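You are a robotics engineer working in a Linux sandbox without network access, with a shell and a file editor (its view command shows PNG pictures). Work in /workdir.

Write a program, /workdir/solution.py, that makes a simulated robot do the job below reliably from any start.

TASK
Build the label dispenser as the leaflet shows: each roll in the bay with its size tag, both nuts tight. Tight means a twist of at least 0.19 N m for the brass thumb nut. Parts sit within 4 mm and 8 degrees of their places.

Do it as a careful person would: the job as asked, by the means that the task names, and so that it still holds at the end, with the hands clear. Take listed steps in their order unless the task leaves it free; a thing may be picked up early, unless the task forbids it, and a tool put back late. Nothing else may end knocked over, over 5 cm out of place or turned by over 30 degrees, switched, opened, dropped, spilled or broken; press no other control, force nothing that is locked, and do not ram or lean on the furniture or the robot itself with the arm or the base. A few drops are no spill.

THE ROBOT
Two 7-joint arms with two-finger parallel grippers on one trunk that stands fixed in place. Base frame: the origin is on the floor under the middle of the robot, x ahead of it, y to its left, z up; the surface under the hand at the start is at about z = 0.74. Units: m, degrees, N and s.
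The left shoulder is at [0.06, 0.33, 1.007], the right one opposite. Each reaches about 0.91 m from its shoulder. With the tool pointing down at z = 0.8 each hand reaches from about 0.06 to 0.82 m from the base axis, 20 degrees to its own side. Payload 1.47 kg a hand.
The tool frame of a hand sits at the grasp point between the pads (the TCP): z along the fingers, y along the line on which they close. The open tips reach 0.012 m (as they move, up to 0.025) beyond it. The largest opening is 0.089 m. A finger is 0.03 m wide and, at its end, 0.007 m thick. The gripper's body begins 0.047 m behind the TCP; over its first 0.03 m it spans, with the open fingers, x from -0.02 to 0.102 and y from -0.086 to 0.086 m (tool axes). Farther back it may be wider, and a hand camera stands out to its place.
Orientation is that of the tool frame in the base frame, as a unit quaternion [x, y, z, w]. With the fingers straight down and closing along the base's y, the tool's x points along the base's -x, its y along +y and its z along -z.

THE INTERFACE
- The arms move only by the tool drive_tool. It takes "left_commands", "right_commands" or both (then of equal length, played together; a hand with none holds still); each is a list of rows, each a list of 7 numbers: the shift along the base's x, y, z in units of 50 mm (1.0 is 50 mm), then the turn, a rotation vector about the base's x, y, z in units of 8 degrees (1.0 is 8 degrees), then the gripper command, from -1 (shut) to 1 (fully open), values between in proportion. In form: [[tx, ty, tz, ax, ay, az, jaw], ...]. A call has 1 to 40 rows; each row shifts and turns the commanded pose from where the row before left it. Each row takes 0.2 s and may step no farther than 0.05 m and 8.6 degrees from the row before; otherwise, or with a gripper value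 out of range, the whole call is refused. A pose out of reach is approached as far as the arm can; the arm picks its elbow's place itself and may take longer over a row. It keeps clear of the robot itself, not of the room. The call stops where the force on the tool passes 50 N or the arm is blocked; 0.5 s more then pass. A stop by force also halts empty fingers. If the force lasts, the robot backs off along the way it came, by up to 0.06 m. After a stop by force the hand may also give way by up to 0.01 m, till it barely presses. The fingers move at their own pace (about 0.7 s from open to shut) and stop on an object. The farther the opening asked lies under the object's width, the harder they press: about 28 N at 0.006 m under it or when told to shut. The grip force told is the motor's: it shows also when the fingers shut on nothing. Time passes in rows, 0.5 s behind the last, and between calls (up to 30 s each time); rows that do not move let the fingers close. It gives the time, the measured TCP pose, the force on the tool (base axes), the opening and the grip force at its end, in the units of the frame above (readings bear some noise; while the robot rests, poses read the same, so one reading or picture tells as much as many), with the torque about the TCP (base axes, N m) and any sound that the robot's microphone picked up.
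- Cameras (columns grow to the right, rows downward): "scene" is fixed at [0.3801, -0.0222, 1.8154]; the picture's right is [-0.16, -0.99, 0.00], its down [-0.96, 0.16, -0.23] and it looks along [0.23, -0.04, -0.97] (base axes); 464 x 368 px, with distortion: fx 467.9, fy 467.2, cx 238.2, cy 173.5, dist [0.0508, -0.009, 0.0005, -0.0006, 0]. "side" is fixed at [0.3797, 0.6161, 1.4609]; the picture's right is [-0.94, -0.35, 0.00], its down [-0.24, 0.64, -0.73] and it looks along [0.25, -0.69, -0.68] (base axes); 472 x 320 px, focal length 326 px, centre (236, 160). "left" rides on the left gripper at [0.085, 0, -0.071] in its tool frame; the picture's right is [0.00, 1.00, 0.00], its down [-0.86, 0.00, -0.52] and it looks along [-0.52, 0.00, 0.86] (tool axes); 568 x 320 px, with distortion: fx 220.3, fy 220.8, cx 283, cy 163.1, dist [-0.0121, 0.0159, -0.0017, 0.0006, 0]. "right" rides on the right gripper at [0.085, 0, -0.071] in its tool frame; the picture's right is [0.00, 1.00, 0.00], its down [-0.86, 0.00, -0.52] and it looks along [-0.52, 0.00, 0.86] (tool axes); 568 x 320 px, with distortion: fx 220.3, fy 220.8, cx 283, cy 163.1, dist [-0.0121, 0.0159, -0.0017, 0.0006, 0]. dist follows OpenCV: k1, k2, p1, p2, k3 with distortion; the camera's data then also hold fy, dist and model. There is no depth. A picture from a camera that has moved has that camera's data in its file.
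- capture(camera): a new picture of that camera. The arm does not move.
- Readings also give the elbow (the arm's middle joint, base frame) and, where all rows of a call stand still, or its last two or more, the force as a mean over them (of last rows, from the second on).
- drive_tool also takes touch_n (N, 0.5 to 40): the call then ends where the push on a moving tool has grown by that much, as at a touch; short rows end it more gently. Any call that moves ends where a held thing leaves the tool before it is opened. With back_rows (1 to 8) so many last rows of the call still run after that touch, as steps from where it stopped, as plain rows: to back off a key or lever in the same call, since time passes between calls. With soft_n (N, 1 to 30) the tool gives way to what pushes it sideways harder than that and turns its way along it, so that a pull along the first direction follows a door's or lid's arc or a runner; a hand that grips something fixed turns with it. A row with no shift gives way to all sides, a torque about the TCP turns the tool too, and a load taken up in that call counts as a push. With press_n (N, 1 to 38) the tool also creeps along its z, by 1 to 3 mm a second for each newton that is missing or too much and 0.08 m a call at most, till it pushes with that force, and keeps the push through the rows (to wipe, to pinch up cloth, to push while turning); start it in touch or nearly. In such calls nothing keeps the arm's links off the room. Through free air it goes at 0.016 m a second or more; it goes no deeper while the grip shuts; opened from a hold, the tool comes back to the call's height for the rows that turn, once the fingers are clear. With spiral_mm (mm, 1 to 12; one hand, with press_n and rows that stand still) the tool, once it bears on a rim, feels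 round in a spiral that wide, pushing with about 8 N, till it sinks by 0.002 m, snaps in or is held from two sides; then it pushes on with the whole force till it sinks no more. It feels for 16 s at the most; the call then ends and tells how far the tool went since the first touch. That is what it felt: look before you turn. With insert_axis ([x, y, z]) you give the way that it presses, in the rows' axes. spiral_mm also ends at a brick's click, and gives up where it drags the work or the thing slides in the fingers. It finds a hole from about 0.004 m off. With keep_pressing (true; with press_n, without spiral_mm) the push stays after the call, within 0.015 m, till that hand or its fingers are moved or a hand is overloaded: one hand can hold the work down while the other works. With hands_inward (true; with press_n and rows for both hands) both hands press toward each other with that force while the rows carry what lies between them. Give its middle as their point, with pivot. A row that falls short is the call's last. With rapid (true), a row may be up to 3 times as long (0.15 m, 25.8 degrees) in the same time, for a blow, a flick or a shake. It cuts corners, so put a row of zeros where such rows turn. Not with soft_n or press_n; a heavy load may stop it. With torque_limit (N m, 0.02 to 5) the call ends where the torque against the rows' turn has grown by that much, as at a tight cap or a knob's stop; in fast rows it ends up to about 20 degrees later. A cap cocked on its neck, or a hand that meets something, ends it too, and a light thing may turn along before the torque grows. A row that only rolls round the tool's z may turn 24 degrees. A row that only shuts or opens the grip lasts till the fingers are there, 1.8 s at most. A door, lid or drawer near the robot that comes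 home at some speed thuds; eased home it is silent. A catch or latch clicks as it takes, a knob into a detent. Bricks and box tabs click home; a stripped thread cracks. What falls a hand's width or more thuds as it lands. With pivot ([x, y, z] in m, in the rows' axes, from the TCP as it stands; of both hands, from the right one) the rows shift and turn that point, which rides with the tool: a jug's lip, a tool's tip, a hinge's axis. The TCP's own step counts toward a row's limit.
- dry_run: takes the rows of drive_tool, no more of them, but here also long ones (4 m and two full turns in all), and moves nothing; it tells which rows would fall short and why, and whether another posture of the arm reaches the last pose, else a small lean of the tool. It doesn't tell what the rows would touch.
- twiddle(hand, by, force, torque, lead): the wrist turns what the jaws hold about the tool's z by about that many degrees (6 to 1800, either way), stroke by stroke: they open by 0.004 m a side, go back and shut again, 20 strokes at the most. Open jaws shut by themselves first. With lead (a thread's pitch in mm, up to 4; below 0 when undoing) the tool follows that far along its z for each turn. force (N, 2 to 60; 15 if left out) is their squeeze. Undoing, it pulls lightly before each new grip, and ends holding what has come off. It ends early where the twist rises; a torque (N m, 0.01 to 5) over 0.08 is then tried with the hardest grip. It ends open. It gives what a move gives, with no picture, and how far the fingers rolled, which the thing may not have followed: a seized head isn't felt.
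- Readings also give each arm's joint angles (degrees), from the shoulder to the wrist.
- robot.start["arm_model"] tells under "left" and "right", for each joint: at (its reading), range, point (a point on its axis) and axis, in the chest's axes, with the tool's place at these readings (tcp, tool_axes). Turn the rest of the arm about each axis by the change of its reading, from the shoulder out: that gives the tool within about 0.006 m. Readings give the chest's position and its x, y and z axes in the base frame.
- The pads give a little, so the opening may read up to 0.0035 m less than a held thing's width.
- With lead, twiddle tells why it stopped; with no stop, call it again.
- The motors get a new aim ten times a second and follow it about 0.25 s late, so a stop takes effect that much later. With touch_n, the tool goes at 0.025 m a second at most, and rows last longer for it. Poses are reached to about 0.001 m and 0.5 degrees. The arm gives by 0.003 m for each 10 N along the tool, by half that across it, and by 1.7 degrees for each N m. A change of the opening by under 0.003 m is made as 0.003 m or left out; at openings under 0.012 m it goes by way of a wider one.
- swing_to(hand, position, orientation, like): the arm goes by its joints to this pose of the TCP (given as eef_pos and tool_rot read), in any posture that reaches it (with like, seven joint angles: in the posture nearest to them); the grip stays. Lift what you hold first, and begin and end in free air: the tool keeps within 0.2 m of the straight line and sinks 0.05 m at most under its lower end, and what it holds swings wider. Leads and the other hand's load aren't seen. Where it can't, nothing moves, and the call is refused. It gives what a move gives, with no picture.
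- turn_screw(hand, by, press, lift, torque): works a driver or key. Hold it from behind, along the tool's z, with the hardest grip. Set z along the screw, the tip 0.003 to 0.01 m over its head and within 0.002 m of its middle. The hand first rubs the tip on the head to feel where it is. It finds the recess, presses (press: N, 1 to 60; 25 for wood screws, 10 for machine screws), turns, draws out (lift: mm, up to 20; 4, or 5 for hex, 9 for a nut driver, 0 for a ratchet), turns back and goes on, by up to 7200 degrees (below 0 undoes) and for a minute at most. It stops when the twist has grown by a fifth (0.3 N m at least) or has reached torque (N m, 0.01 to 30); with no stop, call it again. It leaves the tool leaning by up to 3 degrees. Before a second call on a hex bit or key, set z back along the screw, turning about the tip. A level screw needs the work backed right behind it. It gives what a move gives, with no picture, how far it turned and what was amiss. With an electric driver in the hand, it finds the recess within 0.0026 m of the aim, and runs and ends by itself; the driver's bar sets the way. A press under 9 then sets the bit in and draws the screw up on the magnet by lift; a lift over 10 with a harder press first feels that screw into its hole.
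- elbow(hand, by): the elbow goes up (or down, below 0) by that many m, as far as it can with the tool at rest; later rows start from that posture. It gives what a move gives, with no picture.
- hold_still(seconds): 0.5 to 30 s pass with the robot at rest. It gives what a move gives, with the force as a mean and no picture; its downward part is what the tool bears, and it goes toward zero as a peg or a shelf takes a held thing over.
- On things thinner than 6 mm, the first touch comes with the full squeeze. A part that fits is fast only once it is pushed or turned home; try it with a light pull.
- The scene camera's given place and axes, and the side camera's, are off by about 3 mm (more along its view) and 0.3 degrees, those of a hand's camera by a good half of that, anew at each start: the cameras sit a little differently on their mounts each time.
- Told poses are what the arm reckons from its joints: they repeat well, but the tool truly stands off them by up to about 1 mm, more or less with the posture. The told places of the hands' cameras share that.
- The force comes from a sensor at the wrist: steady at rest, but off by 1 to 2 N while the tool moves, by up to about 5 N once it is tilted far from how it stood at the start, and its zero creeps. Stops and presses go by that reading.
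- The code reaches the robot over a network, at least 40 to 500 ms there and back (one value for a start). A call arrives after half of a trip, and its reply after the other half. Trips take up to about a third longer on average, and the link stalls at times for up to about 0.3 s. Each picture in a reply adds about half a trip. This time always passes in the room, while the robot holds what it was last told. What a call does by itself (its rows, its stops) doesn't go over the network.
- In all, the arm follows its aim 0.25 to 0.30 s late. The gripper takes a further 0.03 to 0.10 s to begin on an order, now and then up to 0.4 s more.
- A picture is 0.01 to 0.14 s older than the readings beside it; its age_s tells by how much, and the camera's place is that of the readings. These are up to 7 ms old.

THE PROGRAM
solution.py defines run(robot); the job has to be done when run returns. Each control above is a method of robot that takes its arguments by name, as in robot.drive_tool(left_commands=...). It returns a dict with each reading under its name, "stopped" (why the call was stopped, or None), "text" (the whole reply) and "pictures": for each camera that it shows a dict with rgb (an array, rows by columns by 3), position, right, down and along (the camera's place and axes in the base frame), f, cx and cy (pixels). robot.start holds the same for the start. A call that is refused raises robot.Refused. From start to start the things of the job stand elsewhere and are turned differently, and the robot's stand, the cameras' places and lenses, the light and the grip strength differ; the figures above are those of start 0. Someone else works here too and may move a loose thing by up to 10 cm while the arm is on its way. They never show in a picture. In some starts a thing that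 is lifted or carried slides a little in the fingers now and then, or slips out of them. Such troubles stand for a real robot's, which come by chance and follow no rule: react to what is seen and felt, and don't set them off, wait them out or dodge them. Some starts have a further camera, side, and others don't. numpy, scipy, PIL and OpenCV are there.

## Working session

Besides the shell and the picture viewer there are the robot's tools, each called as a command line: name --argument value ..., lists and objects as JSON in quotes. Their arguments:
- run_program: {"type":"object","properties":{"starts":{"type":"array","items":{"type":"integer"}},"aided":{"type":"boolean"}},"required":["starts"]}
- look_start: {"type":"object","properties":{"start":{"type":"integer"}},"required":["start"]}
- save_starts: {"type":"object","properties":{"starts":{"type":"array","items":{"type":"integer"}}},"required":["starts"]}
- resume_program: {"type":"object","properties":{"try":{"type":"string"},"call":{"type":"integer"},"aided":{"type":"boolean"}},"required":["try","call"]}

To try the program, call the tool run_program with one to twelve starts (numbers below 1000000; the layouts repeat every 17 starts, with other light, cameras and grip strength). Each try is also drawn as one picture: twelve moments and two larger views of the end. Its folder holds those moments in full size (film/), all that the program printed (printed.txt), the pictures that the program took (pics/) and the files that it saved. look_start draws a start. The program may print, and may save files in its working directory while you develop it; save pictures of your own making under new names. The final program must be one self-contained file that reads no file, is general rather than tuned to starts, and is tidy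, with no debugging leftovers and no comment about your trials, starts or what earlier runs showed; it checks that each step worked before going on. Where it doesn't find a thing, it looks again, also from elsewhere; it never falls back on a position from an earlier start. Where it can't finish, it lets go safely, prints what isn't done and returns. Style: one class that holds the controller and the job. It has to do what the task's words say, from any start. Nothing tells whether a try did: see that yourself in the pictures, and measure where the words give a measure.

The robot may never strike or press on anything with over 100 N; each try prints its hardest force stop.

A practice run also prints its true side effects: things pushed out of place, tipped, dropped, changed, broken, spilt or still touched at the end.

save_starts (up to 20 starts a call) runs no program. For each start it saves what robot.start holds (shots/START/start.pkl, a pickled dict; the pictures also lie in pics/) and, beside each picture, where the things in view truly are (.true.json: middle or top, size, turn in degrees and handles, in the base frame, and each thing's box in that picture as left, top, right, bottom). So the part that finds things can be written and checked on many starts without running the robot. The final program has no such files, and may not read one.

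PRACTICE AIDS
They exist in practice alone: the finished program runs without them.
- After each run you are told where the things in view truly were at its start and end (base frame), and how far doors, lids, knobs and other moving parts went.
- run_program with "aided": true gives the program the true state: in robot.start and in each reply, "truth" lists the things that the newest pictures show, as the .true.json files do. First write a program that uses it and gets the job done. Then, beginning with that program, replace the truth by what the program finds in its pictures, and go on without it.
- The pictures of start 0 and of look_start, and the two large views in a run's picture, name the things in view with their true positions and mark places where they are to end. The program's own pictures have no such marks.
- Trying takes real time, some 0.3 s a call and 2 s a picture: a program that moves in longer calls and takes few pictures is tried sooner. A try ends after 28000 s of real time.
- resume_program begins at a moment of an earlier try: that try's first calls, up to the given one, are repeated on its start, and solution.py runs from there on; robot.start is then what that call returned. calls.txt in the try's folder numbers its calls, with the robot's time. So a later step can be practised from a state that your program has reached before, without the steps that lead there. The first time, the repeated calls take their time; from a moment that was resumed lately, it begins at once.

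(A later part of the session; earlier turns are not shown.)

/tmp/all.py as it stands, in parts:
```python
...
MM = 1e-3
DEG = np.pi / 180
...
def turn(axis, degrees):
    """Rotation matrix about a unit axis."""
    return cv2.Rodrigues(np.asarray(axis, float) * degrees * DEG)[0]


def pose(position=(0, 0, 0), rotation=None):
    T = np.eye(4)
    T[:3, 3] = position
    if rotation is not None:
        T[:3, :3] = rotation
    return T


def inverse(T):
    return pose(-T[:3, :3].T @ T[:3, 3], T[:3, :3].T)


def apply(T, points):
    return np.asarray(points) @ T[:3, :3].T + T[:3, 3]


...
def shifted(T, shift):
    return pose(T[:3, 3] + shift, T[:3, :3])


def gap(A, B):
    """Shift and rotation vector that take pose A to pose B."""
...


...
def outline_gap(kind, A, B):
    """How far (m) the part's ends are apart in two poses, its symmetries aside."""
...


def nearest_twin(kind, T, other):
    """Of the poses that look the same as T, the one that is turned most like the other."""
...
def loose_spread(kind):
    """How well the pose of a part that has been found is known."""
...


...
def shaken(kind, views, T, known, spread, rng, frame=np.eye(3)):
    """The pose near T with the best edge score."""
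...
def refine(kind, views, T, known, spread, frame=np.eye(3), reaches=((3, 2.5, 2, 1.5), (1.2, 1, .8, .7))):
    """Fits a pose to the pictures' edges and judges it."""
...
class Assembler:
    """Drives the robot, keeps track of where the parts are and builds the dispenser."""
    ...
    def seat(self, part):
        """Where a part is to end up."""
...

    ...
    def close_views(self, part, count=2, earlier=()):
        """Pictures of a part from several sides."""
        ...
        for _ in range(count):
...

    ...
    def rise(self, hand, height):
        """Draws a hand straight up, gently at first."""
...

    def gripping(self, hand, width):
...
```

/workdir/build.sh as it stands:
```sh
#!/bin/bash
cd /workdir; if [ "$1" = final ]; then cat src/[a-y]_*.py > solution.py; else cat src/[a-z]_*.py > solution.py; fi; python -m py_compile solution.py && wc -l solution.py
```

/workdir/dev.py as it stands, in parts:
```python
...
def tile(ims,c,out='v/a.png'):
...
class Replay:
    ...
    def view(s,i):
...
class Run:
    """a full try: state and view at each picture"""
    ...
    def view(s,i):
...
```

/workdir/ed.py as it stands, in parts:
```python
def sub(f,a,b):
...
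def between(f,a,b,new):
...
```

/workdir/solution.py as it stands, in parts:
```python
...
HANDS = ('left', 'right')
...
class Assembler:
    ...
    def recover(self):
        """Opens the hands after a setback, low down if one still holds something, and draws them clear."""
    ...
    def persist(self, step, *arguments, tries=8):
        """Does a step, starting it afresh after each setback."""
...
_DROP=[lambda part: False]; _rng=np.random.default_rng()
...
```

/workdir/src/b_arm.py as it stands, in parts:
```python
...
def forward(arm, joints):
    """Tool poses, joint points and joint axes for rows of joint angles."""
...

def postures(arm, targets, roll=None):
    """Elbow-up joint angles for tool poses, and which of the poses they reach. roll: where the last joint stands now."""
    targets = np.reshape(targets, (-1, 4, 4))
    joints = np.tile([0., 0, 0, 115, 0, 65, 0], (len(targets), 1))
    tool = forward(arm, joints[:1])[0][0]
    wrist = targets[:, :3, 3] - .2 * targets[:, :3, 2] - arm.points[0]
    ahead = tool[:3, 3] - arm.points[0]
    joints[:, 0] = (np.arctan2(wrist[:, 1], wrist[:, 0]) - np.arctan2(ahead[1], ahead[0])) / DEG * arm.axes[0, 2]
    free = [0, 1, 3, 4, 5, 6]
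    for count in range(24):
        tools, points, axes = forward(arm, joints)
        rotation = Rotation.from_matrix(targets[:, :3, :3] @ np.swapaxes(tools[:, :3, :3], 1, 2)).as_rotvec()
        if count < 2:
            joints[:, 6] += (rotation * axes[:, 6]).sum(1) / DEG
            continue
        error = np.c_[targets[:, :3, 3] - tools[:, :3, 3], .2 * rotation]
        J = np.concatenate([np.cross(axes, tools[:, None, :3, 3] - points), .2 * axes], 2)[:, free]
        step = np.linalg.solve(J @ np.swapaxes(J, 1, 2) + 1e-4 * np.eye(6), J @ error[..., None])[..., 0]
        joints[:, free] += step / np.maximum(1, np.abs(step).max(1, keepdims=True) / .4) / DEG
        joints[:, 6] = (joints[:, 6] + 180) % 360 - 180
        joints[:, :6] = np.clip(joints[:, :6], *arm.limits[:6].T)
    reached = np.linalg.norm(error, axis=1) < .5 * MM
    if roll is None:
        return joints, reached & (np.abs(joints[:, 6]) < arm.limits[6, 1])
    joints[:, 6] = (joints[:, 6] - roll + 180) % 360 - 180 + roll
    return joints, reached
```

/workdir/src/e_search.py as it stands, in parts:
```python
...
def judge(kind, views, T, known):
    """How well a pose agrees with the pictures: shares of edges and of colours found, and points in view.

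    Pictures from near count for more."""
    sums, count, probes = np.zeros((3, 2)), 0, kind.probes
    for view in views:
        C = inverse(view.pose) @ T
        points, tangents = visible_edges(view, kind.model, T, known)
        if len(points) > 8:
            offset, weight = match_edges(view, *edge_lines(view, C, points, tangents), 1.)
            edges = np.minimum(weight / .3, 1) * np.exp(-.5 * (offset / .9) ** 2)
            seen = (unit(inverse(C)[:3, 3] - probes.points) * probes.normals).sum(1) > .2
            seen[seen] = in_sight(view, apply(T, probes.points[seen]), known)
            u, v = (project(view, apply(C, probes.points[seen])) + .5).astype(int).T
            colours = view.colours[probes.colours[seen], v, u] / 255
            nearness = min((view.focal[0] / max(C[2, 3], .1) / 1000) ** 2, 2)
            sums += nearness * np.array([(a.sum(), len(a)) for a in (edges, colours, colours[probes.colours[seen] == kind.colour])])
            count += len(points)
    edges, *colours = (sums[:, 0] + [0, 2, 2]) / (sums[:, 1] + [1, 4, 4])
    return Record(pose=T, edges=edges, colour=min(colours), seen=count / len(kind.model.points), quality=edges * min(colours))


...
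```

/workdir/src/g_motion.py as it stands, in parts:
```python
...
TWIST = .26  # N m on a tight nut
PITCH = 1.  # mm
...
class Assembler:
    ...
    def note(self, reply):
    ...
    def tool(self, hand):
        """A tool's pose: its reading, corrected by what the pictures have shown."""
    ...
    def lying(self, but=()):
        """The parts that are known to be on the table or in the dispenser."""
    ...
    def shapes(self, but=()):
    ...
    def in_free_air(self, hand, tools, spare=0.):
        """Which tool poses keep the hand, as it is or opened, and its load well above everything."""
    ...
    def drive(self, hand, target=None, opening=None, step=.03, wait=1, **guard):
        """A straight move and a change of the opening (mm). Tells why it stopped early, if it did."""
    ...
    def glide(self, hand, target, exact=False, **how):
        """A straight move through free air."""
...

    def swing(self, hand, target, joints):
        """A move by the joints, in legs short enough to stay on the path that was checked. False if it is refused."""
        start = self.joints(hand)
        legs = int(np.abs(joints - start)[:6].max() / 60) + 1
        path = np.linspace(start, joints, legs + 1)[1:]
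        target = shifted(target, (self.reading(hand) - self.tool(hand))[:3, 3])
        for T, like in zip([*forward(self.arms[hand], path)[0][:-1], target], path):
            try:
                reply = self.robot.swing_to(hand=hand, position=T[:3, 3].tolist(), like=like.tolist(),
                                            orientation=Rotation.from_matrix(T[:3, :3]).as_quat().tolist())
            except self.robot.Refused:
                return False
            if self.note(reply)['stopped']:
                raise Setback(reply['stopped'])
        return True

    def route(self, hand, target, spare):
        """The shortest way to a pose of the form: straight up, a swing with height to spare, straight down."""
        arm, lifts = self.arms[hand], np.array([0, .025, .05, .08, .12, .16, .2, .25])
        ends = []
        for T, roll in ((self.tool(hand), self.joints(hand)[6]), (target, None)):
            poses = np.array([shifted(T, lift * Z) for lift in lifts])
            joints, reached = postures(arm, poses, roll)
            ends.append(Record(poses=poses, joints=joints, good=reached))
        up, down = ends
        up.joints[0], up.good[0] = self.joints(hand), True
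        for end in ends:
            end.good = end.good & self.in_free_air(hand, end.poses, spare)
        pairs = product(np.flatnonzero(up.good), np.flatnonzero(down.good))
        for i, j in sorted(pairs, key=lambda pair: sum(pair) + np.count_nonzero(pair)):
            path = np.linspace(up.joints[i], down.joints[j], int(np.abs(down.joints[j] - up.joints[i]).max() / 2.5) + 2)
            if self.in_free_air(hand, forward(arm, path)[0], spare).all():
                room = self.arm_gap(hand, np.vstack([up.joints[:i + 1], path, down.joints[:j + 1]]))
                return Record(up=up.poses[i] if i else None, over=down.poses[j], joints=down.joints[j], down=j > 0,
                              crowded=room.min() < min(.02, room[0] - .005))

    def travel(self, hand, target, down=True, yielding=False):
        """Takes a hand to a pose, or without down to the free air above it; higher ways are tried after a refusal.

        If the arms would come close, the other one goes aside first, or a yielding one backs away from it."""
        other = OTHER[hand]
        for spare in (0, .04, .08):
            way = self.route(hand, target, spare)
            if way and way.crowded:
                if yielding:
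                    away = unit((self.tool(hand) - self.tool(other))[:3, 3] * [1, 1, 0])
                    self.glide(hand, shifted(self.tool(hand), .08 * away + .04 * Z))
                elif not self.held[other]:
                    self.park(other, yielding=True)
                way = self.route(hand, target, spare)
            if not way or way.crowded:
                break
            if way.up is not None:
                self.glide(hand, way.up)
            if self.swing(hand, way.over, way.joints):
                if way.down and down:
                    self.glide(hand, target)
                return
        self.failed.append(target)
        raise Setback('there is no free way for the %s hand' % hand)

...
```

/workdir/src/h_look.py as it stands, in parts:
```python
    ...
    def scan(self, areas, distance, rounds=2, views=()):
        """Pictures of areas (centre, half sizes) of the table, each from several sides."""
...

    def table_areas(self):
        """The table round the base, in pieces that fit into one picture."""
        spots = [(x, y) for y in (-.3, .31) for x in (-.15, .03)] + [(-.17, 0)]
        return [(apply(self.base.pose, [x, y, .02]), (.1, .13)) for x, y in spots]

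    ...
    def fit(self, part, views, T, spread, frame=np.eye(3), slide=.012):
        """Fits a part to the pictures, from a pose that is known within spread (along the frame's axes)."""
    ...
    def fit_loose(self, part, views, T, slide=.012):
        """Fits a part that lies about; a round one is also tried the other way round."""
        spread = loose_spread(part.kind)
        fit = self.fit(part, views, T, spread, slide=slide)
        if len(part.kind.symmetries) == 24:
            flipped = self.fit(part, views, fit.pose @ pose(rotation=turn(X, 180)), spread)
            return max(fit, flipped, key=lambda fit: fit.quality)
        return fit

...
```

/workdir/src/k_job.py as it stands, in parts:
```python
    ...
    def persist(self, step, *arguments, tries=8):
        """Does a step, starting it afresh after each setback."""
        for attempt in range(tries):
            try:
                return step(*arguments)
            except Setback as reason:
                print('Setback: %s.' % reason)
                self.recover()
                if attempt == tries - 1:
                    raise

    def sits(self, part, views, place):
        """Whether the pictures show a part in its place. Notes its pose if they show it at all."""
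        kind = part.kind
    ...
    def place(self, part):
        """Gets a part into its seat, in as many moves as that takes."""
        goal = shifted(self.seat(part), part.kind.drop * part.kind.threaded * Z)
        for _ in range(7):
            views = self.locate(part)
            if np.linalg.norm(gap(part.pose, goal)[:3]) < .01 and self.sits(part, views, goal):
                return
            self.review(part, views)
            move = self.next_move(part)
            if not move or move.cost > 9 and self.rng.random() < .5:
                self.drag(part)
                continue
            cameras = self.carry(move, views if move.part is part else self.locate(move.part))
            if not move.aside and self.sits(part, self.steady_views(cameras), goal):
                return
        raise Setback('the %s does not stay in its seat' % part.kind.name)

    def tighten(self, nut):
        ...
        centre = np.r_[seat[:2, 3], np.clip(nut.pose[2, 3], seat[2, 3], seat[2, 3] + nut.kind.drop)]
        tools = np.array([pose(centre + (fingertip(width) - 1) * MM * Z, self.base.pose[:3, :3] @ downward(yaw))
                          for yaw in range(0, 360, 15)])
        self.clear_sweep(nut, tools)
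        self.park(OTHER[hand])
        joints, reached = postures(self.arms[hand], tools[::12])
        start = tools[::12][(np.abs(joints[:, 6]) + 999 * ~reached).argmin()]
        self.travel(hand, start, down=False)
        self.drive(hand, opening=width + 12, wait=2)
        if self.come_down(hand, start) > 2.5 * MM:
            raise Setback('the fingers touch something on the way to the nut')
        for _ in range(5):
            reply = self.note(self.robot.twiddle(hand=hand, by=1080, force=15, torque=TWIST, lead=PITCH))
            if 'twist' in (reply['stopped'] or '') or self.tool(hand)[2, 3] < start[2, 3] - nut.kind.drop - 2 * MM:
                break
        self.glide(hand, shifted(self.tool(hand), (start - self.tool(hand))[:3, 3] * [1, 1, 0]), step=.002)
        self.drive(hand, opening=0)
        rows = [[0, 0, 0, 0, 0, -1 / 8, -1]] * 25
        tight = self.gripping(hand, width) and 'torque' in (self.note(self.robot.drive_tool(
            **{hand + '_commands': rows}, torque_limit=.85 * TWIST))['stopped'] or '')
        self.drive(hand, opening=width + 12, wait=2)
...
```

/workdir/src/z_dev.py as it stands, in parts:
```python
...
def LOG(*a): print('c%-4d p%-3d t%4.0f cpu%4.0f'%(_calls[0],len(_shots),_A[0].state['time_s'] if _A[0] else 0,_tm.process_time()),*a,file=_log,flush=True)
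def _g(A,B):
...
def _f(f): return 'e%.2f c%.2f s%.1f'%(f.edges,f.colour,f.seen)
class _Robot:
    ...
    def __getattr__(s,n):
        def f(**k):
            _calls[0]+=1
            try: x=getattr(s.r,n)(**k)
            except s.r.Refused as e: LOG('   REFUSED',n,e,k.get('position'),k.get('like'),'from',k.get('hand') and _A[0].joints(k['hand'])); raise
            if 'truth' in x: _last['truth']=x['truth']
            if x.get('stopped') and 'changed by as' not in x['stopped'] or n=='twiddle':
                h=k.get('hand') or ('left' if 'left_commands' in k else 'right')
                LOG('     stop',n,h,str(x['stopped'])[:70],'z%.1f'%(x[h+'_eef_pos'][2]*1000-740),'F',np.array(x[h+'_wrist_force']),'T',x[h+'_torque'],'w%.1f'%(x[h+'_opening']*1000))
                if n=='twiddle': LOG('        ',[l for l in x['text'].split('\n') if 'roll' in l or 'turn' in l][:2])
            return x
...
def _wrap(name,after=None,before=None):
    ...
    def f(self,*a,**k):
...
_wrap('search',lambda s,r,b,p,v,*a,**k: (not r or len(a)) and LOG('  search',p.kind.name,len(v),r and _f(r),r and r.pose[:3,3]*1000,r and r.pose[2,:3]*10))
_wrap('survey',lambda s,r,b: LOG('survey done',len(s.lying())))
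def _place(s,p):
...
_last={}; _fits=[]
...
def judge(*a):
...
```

View /workdir/v/a.png

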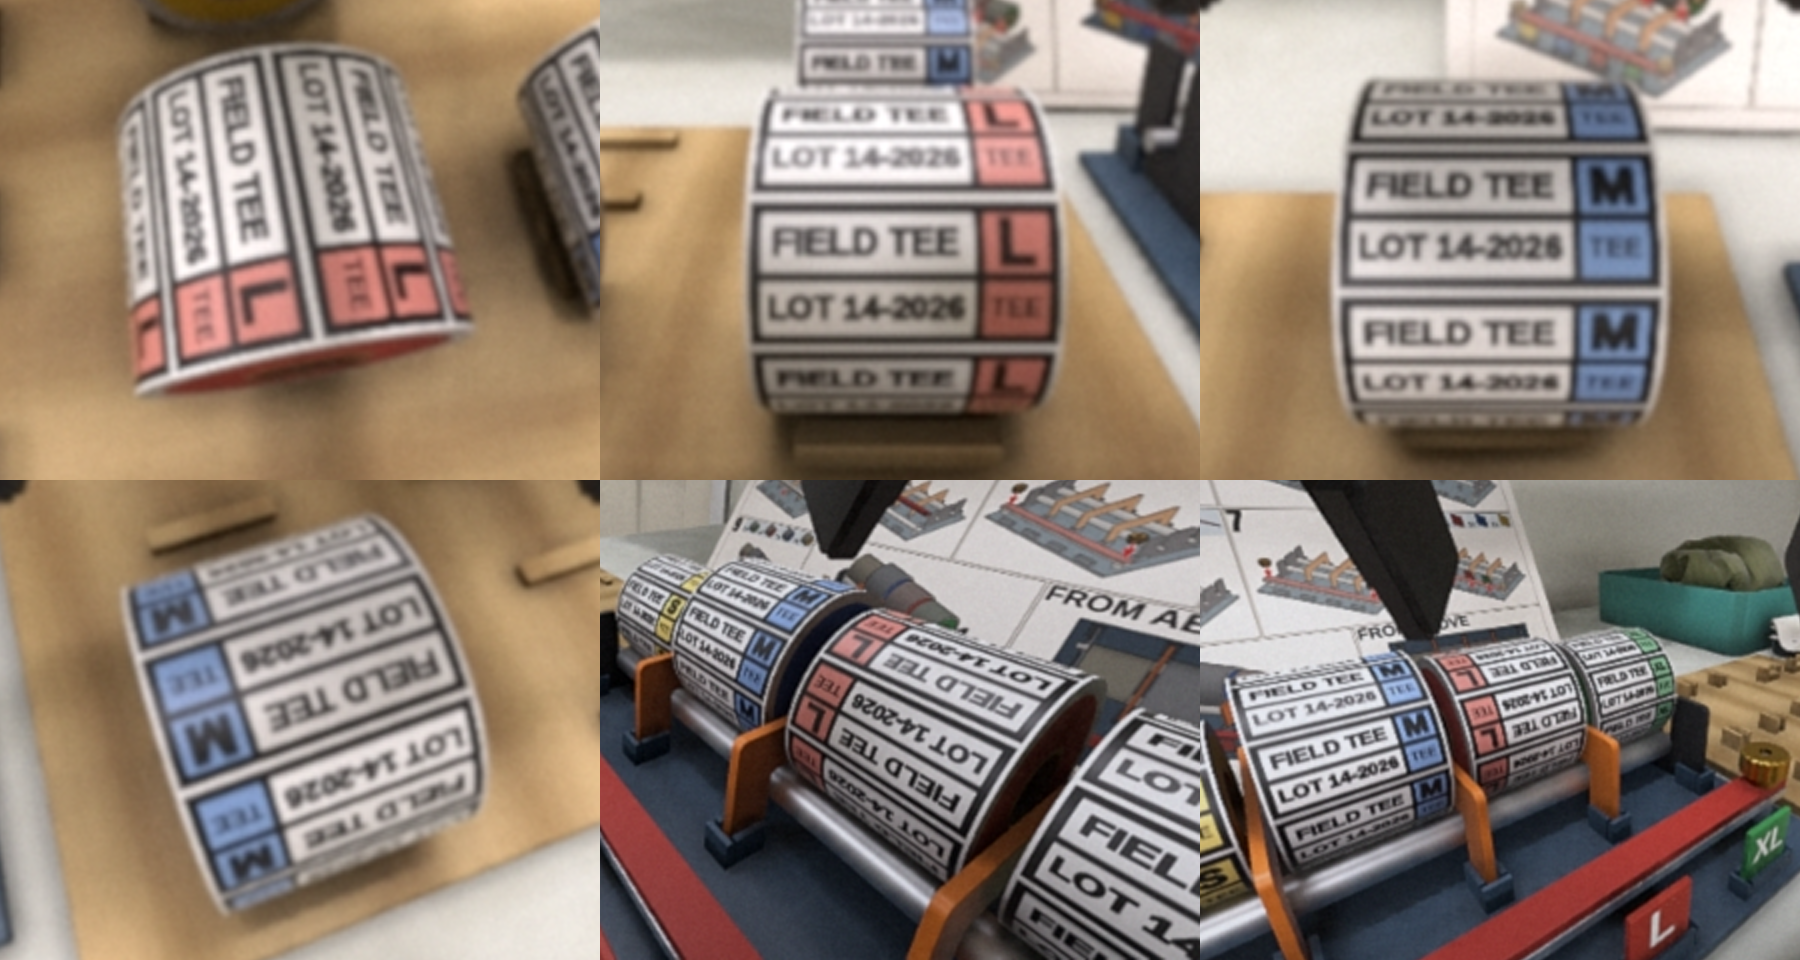

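```bash
cd /workdir && export OMP_NUM_THREADS=1 OPENBLAS_NUM_THREADS=1 && cat > e1.py <<'E'
from ed import *
sub('src/e_search.py','''    return Record(pose=T, edges=edges, colour=min(colours), seen=count / len(kind.model.points), quality=edges * min(colours))''',
'''    return Record(pose=T, edges=edges, colour=min(colours), pattern=colours[0], seen=count / len(kind.model.points),
                  quality=edges * min(colours))''')
sub('src/h_look.py','return max(fit, flipped, key=lambda fit: fit.quality)','return max(fit, flipped, key=lambda fit: fit.edges * fit.pattern)')

between('src/b_arm.py','def postures(','    free = [0, 1, 3, 4, 5, 6]','''def postures(arm, targets, now=None):
    """Joint angles for tool poses, and which of the poses they reach: with the elbow up, or on from the angles now."""
    targets = np.reshape(targets, (-1, 4, 4))
    if now is None:
        joints, (low, high) = np.tile([0., 0, 0, 115, 0, 65, 0], (len(targets), 1)), arm.limits.T
        wrist = targets[:, :3, 3] - .2 * targets[:, :3, 2] - arm.points[0]
        ahead = forward(arm, joints[:1])[0][0, :3, 3] - arm.points[0]
        joints[:, 0] = (np.arctan2(wrist[:, 1], wrist[:, 0]) - np.arctan2(ahead[1], ahead[0])) / DEG * arm.axes[0, 2]
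    else:
        joints, low, high = np.tile(now, (len(targets), 1)), np.minimum(arm.limits[:, 0], now), np.maximum(arm.limits[:, 1], now)
''')
s=open('src/b_arm.py').read(); print(s[s.index('def postures'):])
E
python e1.py; cat ed.py
```

```text
def sub(f,a,b):
    f='/workdir/src/'+f if '/' not in f else f
    s=open(f).read(); assert s.count(a)==1,(f,a,s.count(a)); open(f,'w').write(s.replace(a,b))
def between(f,a,b,new):
    f='/workdir/src/'+f
    s=open(f).read(); i=s.index(a); j=s.index(b,i) if b else len(s); open(f,'w').write(s[:i]+new+s[j:])Traceback (most recent call last):
  File "/workdir/e1.py", line 7, in <module>
    between('src/b_arm.py','def postures(','    free = [0, 1, 3, 4, 5, 6]','''def postures(arm, targets, now=None):
    ~~~~~~~^^^^^^^^^^^^^^^^^^^^^^^^^^^^^^^^^^^^^^^^^^^^^^^^^^^^^^^^^^^^^^^^^^^^^^^^^^^^^^^^^^^^^^^^^^^^^^^^^^^^^^^^
        """Joint angles for tool poses, and which of the poses they reach: with the elbow up, or on from the angles now."""
        ^^^^^^^^^^^^^^^^^^^^^^^^^^^^^^^^^^^^^^^^^^^^^^^^^^^^^^^^^^^^^^^^^^^^^^^^^^^^^^^^^^^^^^^^^^^^^^^^^^^^^^^^^^^^^^^^^^^
    ...<7 lines>...
            joints, low, high = np.tile(now, (len(targets), 1)), np.minimum(arm.limits[:, 0], now), np.maximum(arm.limits[:, 1], now)
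            ^^^^^^^^^^^^^^^^^^^^^^^^^^^^^^^^^^^^^^^^^^^^^^^^^^^^^^^^^^^^^^^^^^^^^^^^^^^^^^^^^^^^^^^^^^^^^^^^^^^^^^^^^^^^^^^^^^^^^^^^^
    ''')
    ^^^^
  File "/workdir/ed.py", line 6, in between
    s=open(f).read(); i=s.index(a); j=s.index(b,i) if b else len(s); open(f,'w').write(s[:i]+new+s[j:])
      ~~~~^^^
FileNotFoundError: [Errno 2] No such file or directory: '/workdir/src/src/b_arm.py'
```

```bash
cd /workdir && export OMP_NUM_THREADS=1 OPENBLAS_NUM_THREADS=1 && cat > e1.py <<'E'
from ed import *
between('b_arm.py','def postures(',None,'''def postures(arm, targets, now=None):
    """Joint angles for tool poses, and which of the poses they reach: with the elbow up, or on from the angles now."""
    targets = np.reshape(targets, (-1, 4, 4))
    joints, (low, high) = np.tile([0., 0, 0, 115, 0, 65, 0] if now is None else now, (len(targets), 1)), arm.limits.T
    if now is None:
        wrist = targets[:, :3, 3] - .2 * targets[:, :3, 2] - arm.points[0]
        ahead = forward(arm, joints[:1])[0][0, :3, 3] - arm.points[0]
        joints[:, 0] = (np.arctan2(wrist[:, 1], wrist[:, 0]) - np.arctan2(ahead[1], ahead[0])) / DEG * arm.axes[0, 2]
    else:
        low, high = np.minimum(low, now), np.maximum(high, now)
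    free, roll = [0, 1, 3, 4, 5, 6], joints[0, 6]
    for count in range(24):
        tools, points, axes = forward(arm, joints)
        rotation = Rotation.from_matrix(targets[:, :3, :3] @ np.swapaxes(tools[:, :3, :3], 1, 2)).as_rotvec()
        if count < 2:
            joints[:, 6] += (rotation * axes[:, 6]).sum(1) / DEG
            continue
        error = np.c_[targets[:, :3, 3] - tools[:, :3, 3], .2 * rotation]
        J = np.concatenate([np.cross(axes, tools[:, None, :3, 3] - points), .2 * axes], 2)[:, free]
        step = np.linalg.solve(J @ np.swapaxes(J, 1, 2) + 1e-4 * np.eye(6), J @ error[..., None])[..., 0]
        joints[:, free] += step / np.maximum(1, np.abs(step).max(1, keepdims=True) / .4) / DEG
        joints[:, 6] = (joints[:, 6] - roll + 180) % 360 - 180 + roll
        joints[:, :6] = np.clip(joints[:, :6], low[:6], high[:6])
    return joints, (np.linalg.norm(error, axis=1) < .5 * MM) & (now is not None or np.abs(joints[:, 6]) < high[6])
''')
sub('g_motion.py','''    def swing(self, hand, target, joints):
        """A move by the joints, in legs short enough to stay on the path that was checked. False if it is refused."""
        start = self.joints(hand)
''','''    def free_path(self, hand, start, end, spare):
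        """The joint angles along a swing; None if it leaves the free air."""
        path = np.linspace(start, end, int(np.abs(end - start).max() / 2.5) + 2)
        return path if self.in_free_air(hand, forward(self.arms[hand], path)[0], spare).all() else None

    def swing(self, hand, target, joints):
        """A move by the joints, in legs short enough to stay on the path that is checked. False if it can't be made."""
        start = self.joints(hand)
        if self.free_path(hand, start, joints, -.008) is None:
            return False
''')
sub('g_motion.py','''        for T, roll in ((self.tool(hand), self.joints(hand)[6]), (target, None)):
            poses = np.array([shifted(T, lift * Z) for lift in lifts])
            joints, reached = postures(arm, poses, roll)''','''        for T, now in ((self.tool(hand), self.joints(hand)), (target, None)):
            poses = np.array([shifted(T, lift * Z) for lift in lifts])
            joints, reached = postures(arm, poses, now)''')
sub('g_motion.py','''            path = np.linspace(up.joints[i], down.joints[j], int(np.abs(down.joints[j] - up.joints[i]).max() / 2.5) + 2)
            if self.in_free_air(hand, forward(arm, path)[0], spare).all():
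''','''            path = self.free_path(hand, up.joints[i], down.joints[j], spare)
            if path is not None:
''')
sub('g_motion.py','for spare in (0, .04, .08):','for spare in (0, .02, .04, .08):')
between('k_job.py','''        for _ in range(5):
            reply''','''        self.drive(hand, opening=width + 12, wait=2)
        self.rise(hand, .04)
        nut.pose''','''        for _ in range(8):
            reply = self.note(self.robot.twiddle(hand=hand, by=720, force=15, torque=TWIST, lead=PITCH))
            sunk = min((start - self.tool(hand))[2, 3], centre[2] - seat[2, 3])
            self.glide(hand, shifted(start, -sunk * Z), step=.002)
            if 'twist' in (reply['stopped'] or ''):
                break
        self.drive(hand, opening=0)
        rows = [[0, 0, 0, 0, 0, -1 / 8, -1]] * 25
        tight = self.gripping(hand, width) and 'torque' in (self.note(self.robot.drive_tool(
            **{hand + '_commands': rows}, torque_limit=.85 * TWIST))['stopped'] or '')
''')
E
python e1.py; grep -n "postures(" src/*.py
```

```text
src/b_arm.py:29:def postures(arm, targets, now=None):
src/g_motion.py:195:            joints, reached = postures(arm, poses, now)
src/h_look.py:36:        joints, good = postures(self.arms[hand], tools)
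src/i_plan.py:46:                joints[keep], reached = postures(self.arms[hand], [shifted(tool, lift * Z) for tool in tools[keep]])
src/i_plan.py:89:            joints, reached = postures(arm, tools)
src/i_plan.py:90:            far, reached_far = postures(arm, tools @ pose(-STANDOFF * Z))
src/i_plan.py:227:                    joints, reached = postures(self.arms[hand], tools)
src/k_job.py:57:        joints, reached = postures(self.arms[hand], tools[::12])
```

```bash
cd /workdir && cat > x_probe.py <<'E'
def _dev(a):
    h='right'
    LOG('joints',a.joints('right'),a.joints('left'),'tool',a.tool(h)[:3,3]*1000,a.tool(h)[:3,0]*10,a.tool(h)[:3,2]*10)
    LOG('fk',forward(a.arms[h],a.joints(h)[None])[0][0][:3,3]*1000)
    _pk.dump(dict(a.state,pictures=None),open('state.pkl','wb'))
    nut=a.parts[10]; nut.pose=a.seat(nut)
    old=Assembler.swing
    def swing(self,hand,target,joints):
        j0=self.joints(hand); path=np.linspace(j0,joints,12)
        LOG('swing',hand,j0,'->',joints,'z',forward(self.arms[hand],path)[0][:,2,3]*1000-740)
        r=old(self,hand,target,joints); LOG('  result',r,self.joints(hand)); return r
    Assembler.swing=swing
    a.close_views(nut)
E
python mkresume.py 022_start137 p111 x_probe.py
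```

```text
2242 solution.py
runs/022_start137 call 491
```

resume_program --try "022_start137" --call 505

```text
start 137: the program ran to its end; ended at 1137 s after 10 calls; force stops 0; side effects: none; picture: runs/023_start137/film.png
truly, at the start (base frame, m): dispenser base middle [0.6, -0.15, 0.762], turned -90.0 degrees; notched cheek middle [0.485, -0.35, 0.775], turned -90.0 degrees; notched cheek middle [0.485, -0.395, 0.775], turned -90.0 degrees; roll divider middle [0.635, -0.35, 0.775], turned -90.0 degrees; roll divider middle [0.635, -0.395, 0.775], turned -90.0 degrees; roll divider middle [0.635, -0.44, 0.775], turned -90.0 degrees; bed roller middle [0.56, -0.495, 0.764], turned 0.0 degrees; bed roller middle [0.56, -0.545, 0.764], turned 0.0 degrees; small size roll middle [0.57, 0.2, 0.78], turned -90.0 degrees; small size tag middle [0.485, 0.113, 0.764], turned -90.0 degrees; medium size roll middle [0.675, 0.09, 0.786], turned -90.0 degrees; medium size tag middle [0.485, 0.241, 0.764], turned -90.0 degrees; large size roll middle [0.57, 0.09, 0.784], turned -90.0 degrees; large size tag middle [0.485, 0.049, 0.764], turned -90.0 degrees; extra large size roll middle [0.675, 0.2, 0.782], turned -90.0 degrees; extra large size tag middle [0.485, 0.177, 0.764], turned -90.0 degrees
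truly, at the end (base frame, m): dispenser base middle [0.6, -0.15, 0.762], turned -90.0 degrees; notched cheek middle [0.634, -0.284, 0.775], turned -90.0 degrees; notched cheek middle [0.632, -0.016, 0.775], turned -90.0 degrees; roll divider middle [0.633, -0.083, 0.775], turned -90.0 degrees; roll divider middle [0.633, -0.217, 0.775], turned -90.0 degrees; roll divider middle [0.634, -0.15, 0.775], turned -90.0 degrees; bed roller middle [0.657, -0.15, 0.77], turned 90.0 degrees; bed roller middle [0.609, -0.15, 0.77], turned 90.0 degrees; small size roll middle [0.57, 0.2, 0.78], turned -90.0 degrees; small size tag middle [0.485, 0.113, 0.764], turned -90.0 degrees; medium size roll middle [0.675, 0.09, 0.786], turned -90.0 degrees; medium size tag middle [0.485, 0.241, 0.764], turned -90.0 degrees; large size roll middle [0.57, 0.09, 0.784], turned -90.0 degrees; large size tag middle [0.485, 0.049, 0.764], turned -90.0 degrees; extra large size roll middle [0.675, 0.2, 0.782], turned -90.0 degrees; extra large size tag middle [0.485, 0.177, 0.764], turned -90.0 degrees
```

```bash
cd /workdir && cut -c1-260 runs/023_start137/log.txt
```

```text
c492  p0   t1120 cpu   3 joints [ 76.5  70.  -91.7 118.2  72.4  82.1 175.2] [-32.6 -20.8  -1.9 133.6  -0.7  67.2 -94.1] tool [ 543.7 -289.2  838.2] [-8.1  5.9 -0. ] [  0.1   0.1 -10. ]
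c492  p0   t1120 cpu   3 fk [ 543.1 -289.1  839.4]
c493  p0   t1122 cpu   4 swing right [  66.9   72.6 -118.6   98.6   67.5  113.9  175.3] -> [  4.5   8.    0.  134.1   9.9  23.7 155.9] z [299.6 246.5 190.8 137.8  91.5  54.7  29.4  17.   18.5  34.5  64.6 106.7]
c493  p0   t1122 cpu   4   result False [  66.9   72.6 -118.6   98.6   67.5  113.9  175.3]
c494  p0   t1124 cpu   4 swing right [  41.5   75.4 -143.8   74.3   88.5  144.9  175.4] -> [  3.7  -3.9   0.  126.    6.1  43.6 159.8] z [418.6 406.3 370.5 319.6 264.1 213.6 174.8 151.9 146.4 158.4 186.4 226.7]
c497  p0   t1130 cpu   4   result True [ 12.3  -4.1  -8.5 125.8   5.2  44.1 160.6]
c499  p1   t1133 cpu   4 swing right [ 12.2   7.9  -7.6 134.   11.4  24.1 155.1] -> [  0.9  16.    0.  116.9  15.9  55.5  50.8] z [108.2 106.4 104.8 103.6 102.7 102.1 102.  102.1 102.7 103.6 105.  106.7]
c500  p1   t1136 cpu   4   result True [  0.7  15.9   0.2 116.9  15.7  55.6  51. ]
c501  p2   t1136 cpu   4 end wall 24
```

```bash
cd /workdir && export OMP_NUM_THREADS=1 OPENBLAS_NUM_THREADS=1 && cat > e1.py <<'E'
from ed import *
sub('k_job.py','''            self.glide(hand, shifted(start, -sunk * Z), step=.002)
''','''            self.unwind(hand, start[:3, 3] - sunk * Z)
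''')
sub('g_motion.py','''    def free_path(self''','''    def unwind(self, hand, position):
        """Shifts a hand a little way, while its wrist turns back from the end of its range."""
        joints = self.joints(hand)
        axis = forward(self.arms[hand], joints[None])[2][0, 6]
        back = turn(axis, np.clip(joints[6], -120, 120) - joints[6])
        self.glide(hand, pose(position, back @ self.tool(hand)[:3, :3]), step=.002)

    def free_path(self''')
sub('h_look.py','''    def table_areas(self):''','''    def follow_base(self):
        """Looks whether the base has been pushed. If so, it and what is built into it are noted in their new place."""
        kind, old, known = self.base.kind, self.base.pose, self.shapes()
        views = self.scan([(apply(old, [0, y, .01]), (.09, .07)) for y in (-.08, .08)], .24)
        spread = np.array([3 * MM, 3 * MM, 1e-6, 1e-6, 1e-6, DEG])
        guesses = [old] + [shaken(kind, views, old, known, spread * k, self.rng) for k in (1, 2, 4)]
        fit = max((refine(kind, views, T, known, spread) for T in guesses), key=lambda fit: fit.edges)
        if outline_gap(kind, fit.pose, old) > MM and fit.edges > judge(kind, views, old, known).edges + .05:
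            self.base.pose = fit.pose
            for part in self.lying():
                if part.done or np.linalg.norm(gap(part.pose, old @ part.seat)[:3]) < .012:
                    part.pose = fit.pose @ inverse(old) @ part.pose

    def table_areas(self):''')
sub('k_job.py','''                if attempt == tries - 1:
                    raise
''','''                if attempt == tries - 1:
                    raise
                if self.lying() and (attempt or 'force' in str(reason)):
                    self.follow_base()
''')
sub('k_job.py','''            if np.linalg.norm(gap(part.pose, goal)[:3]) < .01 and self.sits(part, views, goal):''',
'''            error = gap(nearest_twin(part.kind, goal, part.pose), part.pose)
            if np.linalg.norm(error[:3]) < .01 and np.linalg.norm(error[3:]) < 1 and self.sits(part, views, goal):''')
sub('z_dev.py','''if 'roll' in l or 'turn' in l][:2])''','''if 'roll' in l or 'turn' in l][:2],x[h+'_joint angles'])''')
sub('z_dev.py','''_wrap('survey',''','''_wrap('follow_base',lambda s,r,b: LOG('  base',_g(b,s.base.pose),_f(_last['fit'])),lambda s: s.base.pose)
_wrap('survey',''')
E
python e1.py; ./build.sh; cat > t54.py <<'E'
from dev import *
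import re
for run in sorted(glob.glob('runs/022*')):
    R=Run(run); L=open(run+'/log.txt').read().split('\n')
    for l in L:
        m=re.match(r'c\d+\s+p(\d+).*locate (\w+ roll)',l)
        if not m: continue
        i=int(m.group(1)); V=[R.view(i-2),R.view(i-1)]; a=R.a
        p=[p for p in a.parts if p.kind.name==m.group(2)][0]
        sp=loose_spread(p.kind); f=a.fit(p,V,p.pose,sp); g=a.fit(p,V,f.pose@pose(rotation=turn(X,180)),sp)
        print(run[-3:],p.kind.name,' | '.join('y%+.0f e%.2f p%.2f'%(x.pose[1,2],x.edges,x.pattern) for x in sorted((f,g),key=lambda x:x.pose[1,2])))
    del R
E
python t54.py
```

```text
2266 solution.py
109 XL roll y-1 e0.76 p0.84 | y+1 e0.76 p0.59
109 L roll y-1 e0.66 p0.84 | y+1 e0.66 p0.62
109 M roll y-1 e0.66 p0.86 | y+1 e0.66 p0.64
109 S roll y-1 e0.73 p0.88 | y+1 e0.73 p0.56
111 XL roll y-1 e0.81 p0.89 | y+1 e0.81 p0.63
111 L roll y-1 e0.78 p0.91 | y+1 e0.78 p0.62
111 M roll y-1 e0.73 p0.86 | y+1 e0.73 p0.61
111 M roll y-1 e0.69 p0.83 | y+1 e0.68 p0.55
111 M roll y-1 e0.74 p0.84 | y+1 e0.74 p0.58
111 M roll y-1 e0.73 p0.84 | y+1 e0.73 p0.62
111 S roll y-1 e0.73 p0.90 | y+1 e0.73 p0.46
111 S roll y-1 e0.48 p0.63 | y+1 e0.54 p0.51
111 S roll y-1 e0.83 p0.93 | y+1 e0.83 p0.57
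113 XL roll y-1 e0.81 p0.80 | y+1 e0.82 p0.55
113 L roll y-1 e0.65 p0.85 | y+1 e0.65 p0.63
113 M roll y-1 e0.68 p0.58 | y+1 e0.67 p0.75
113 S roll y-1 e0.69 p0.79 | y+1 e0.69 p0.55
113 S roll y-1 e0.76 p0.84 | y+1 e0.76 p0.52
113 M roll y-1 e0.85 p0.78 | y+1 e0.85 p0.50
137 XL roll y-1 e0.73 p0.74 | y+1 e0.73 p0.58
137 L roll y-1 e0.61 p0.82 | y+1 e0.64 p0.54
137 M roll y-1 e0.77 p0.76 | y+1 e0.77 p0.52
137 M roll y-1 e0.78 p0.90 | y+1 e0.80 p0.55
137 S roll y-1 e0.72 p0.83 | y+1 e0.73 p0.41
137 S roll y-1 e0.91 p0.93 | y+1 e0.91 p0.55
138 XL roll y-1 e0.77 p0.82 | y+1 e0.77 p0.63
138 L roll y-1 e0.79 p0.88 | y+1 e0.79 p0.61
138 M roll y-1 e0.71 p0.79 | y+1 e0.71 p0.64
138 M roll y-1 e0.80 p0.88 | y+1 e0.80 p0.59
138 S roll y-1 e0.73 p0.81 | y+1 e0.73 p0.48
138 S roll y-1 e0.62 p0.77 | y+1 e0.62 p0.47
138 M roll y-1 e0.86 p0.89 | y+1 e0.86 p0.58
```

```bash
cd /workdir && cat > x_drop.py <<'E'

class _GiveUp(Exception): pass
_t0=[0]; _cur=[None]
def _limit(s,*a,**k):
    if s.state['time_s']-_t0[0]>_CAP and _cur[0] is not None: raise _GiveUp()
_wrap('locate',None,_limit)
_P=.4; _CAP=700; _ONLY=None
def _dev(a):
    a.persist(a.survey,tries=3)
    for k,part in enumerate(a.parts):
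        if part.done: continue
        todo=[_rng.random()<(_P*(.4 if k>14 else 1) if _ONLY is None else k in _ONLY)]
        def drop(p):
            r=todo[0] and p is part; todo[0]=todo[0] and not r; return r
        _DROP[0]=drop; _t0[0]=a.state['time_s']; _cur[0]=part; injected=todo[0]
        try:
            a.persist(a.place,part)
            part.pose[2,3]=a.seat(part)[2,3]+part.kind.drop*part.kind.threaded
            if injected: LOG('RESULT ok',k,part.kind.name,'%.0f s'%(a.state['time_s']-_t0[0]))
        except (Setback,_GiveUp) as e:
            LOG('RESULT FAIL',k,part.kind.name,repr(e),injected); a.recover()
        except Exception:
            LOG('RESULT CRASH',k,part.kind.name,_tb.format_exc()); a.recover()
        part.done=True; _cur[0]=None
    for h in HANDS: a.persist(a.park,h,tries=2)
E
./build.sh; cat x_drop.py >> solution.py; python -m py_compile solution.py
```

```text
2266 solution.py
```

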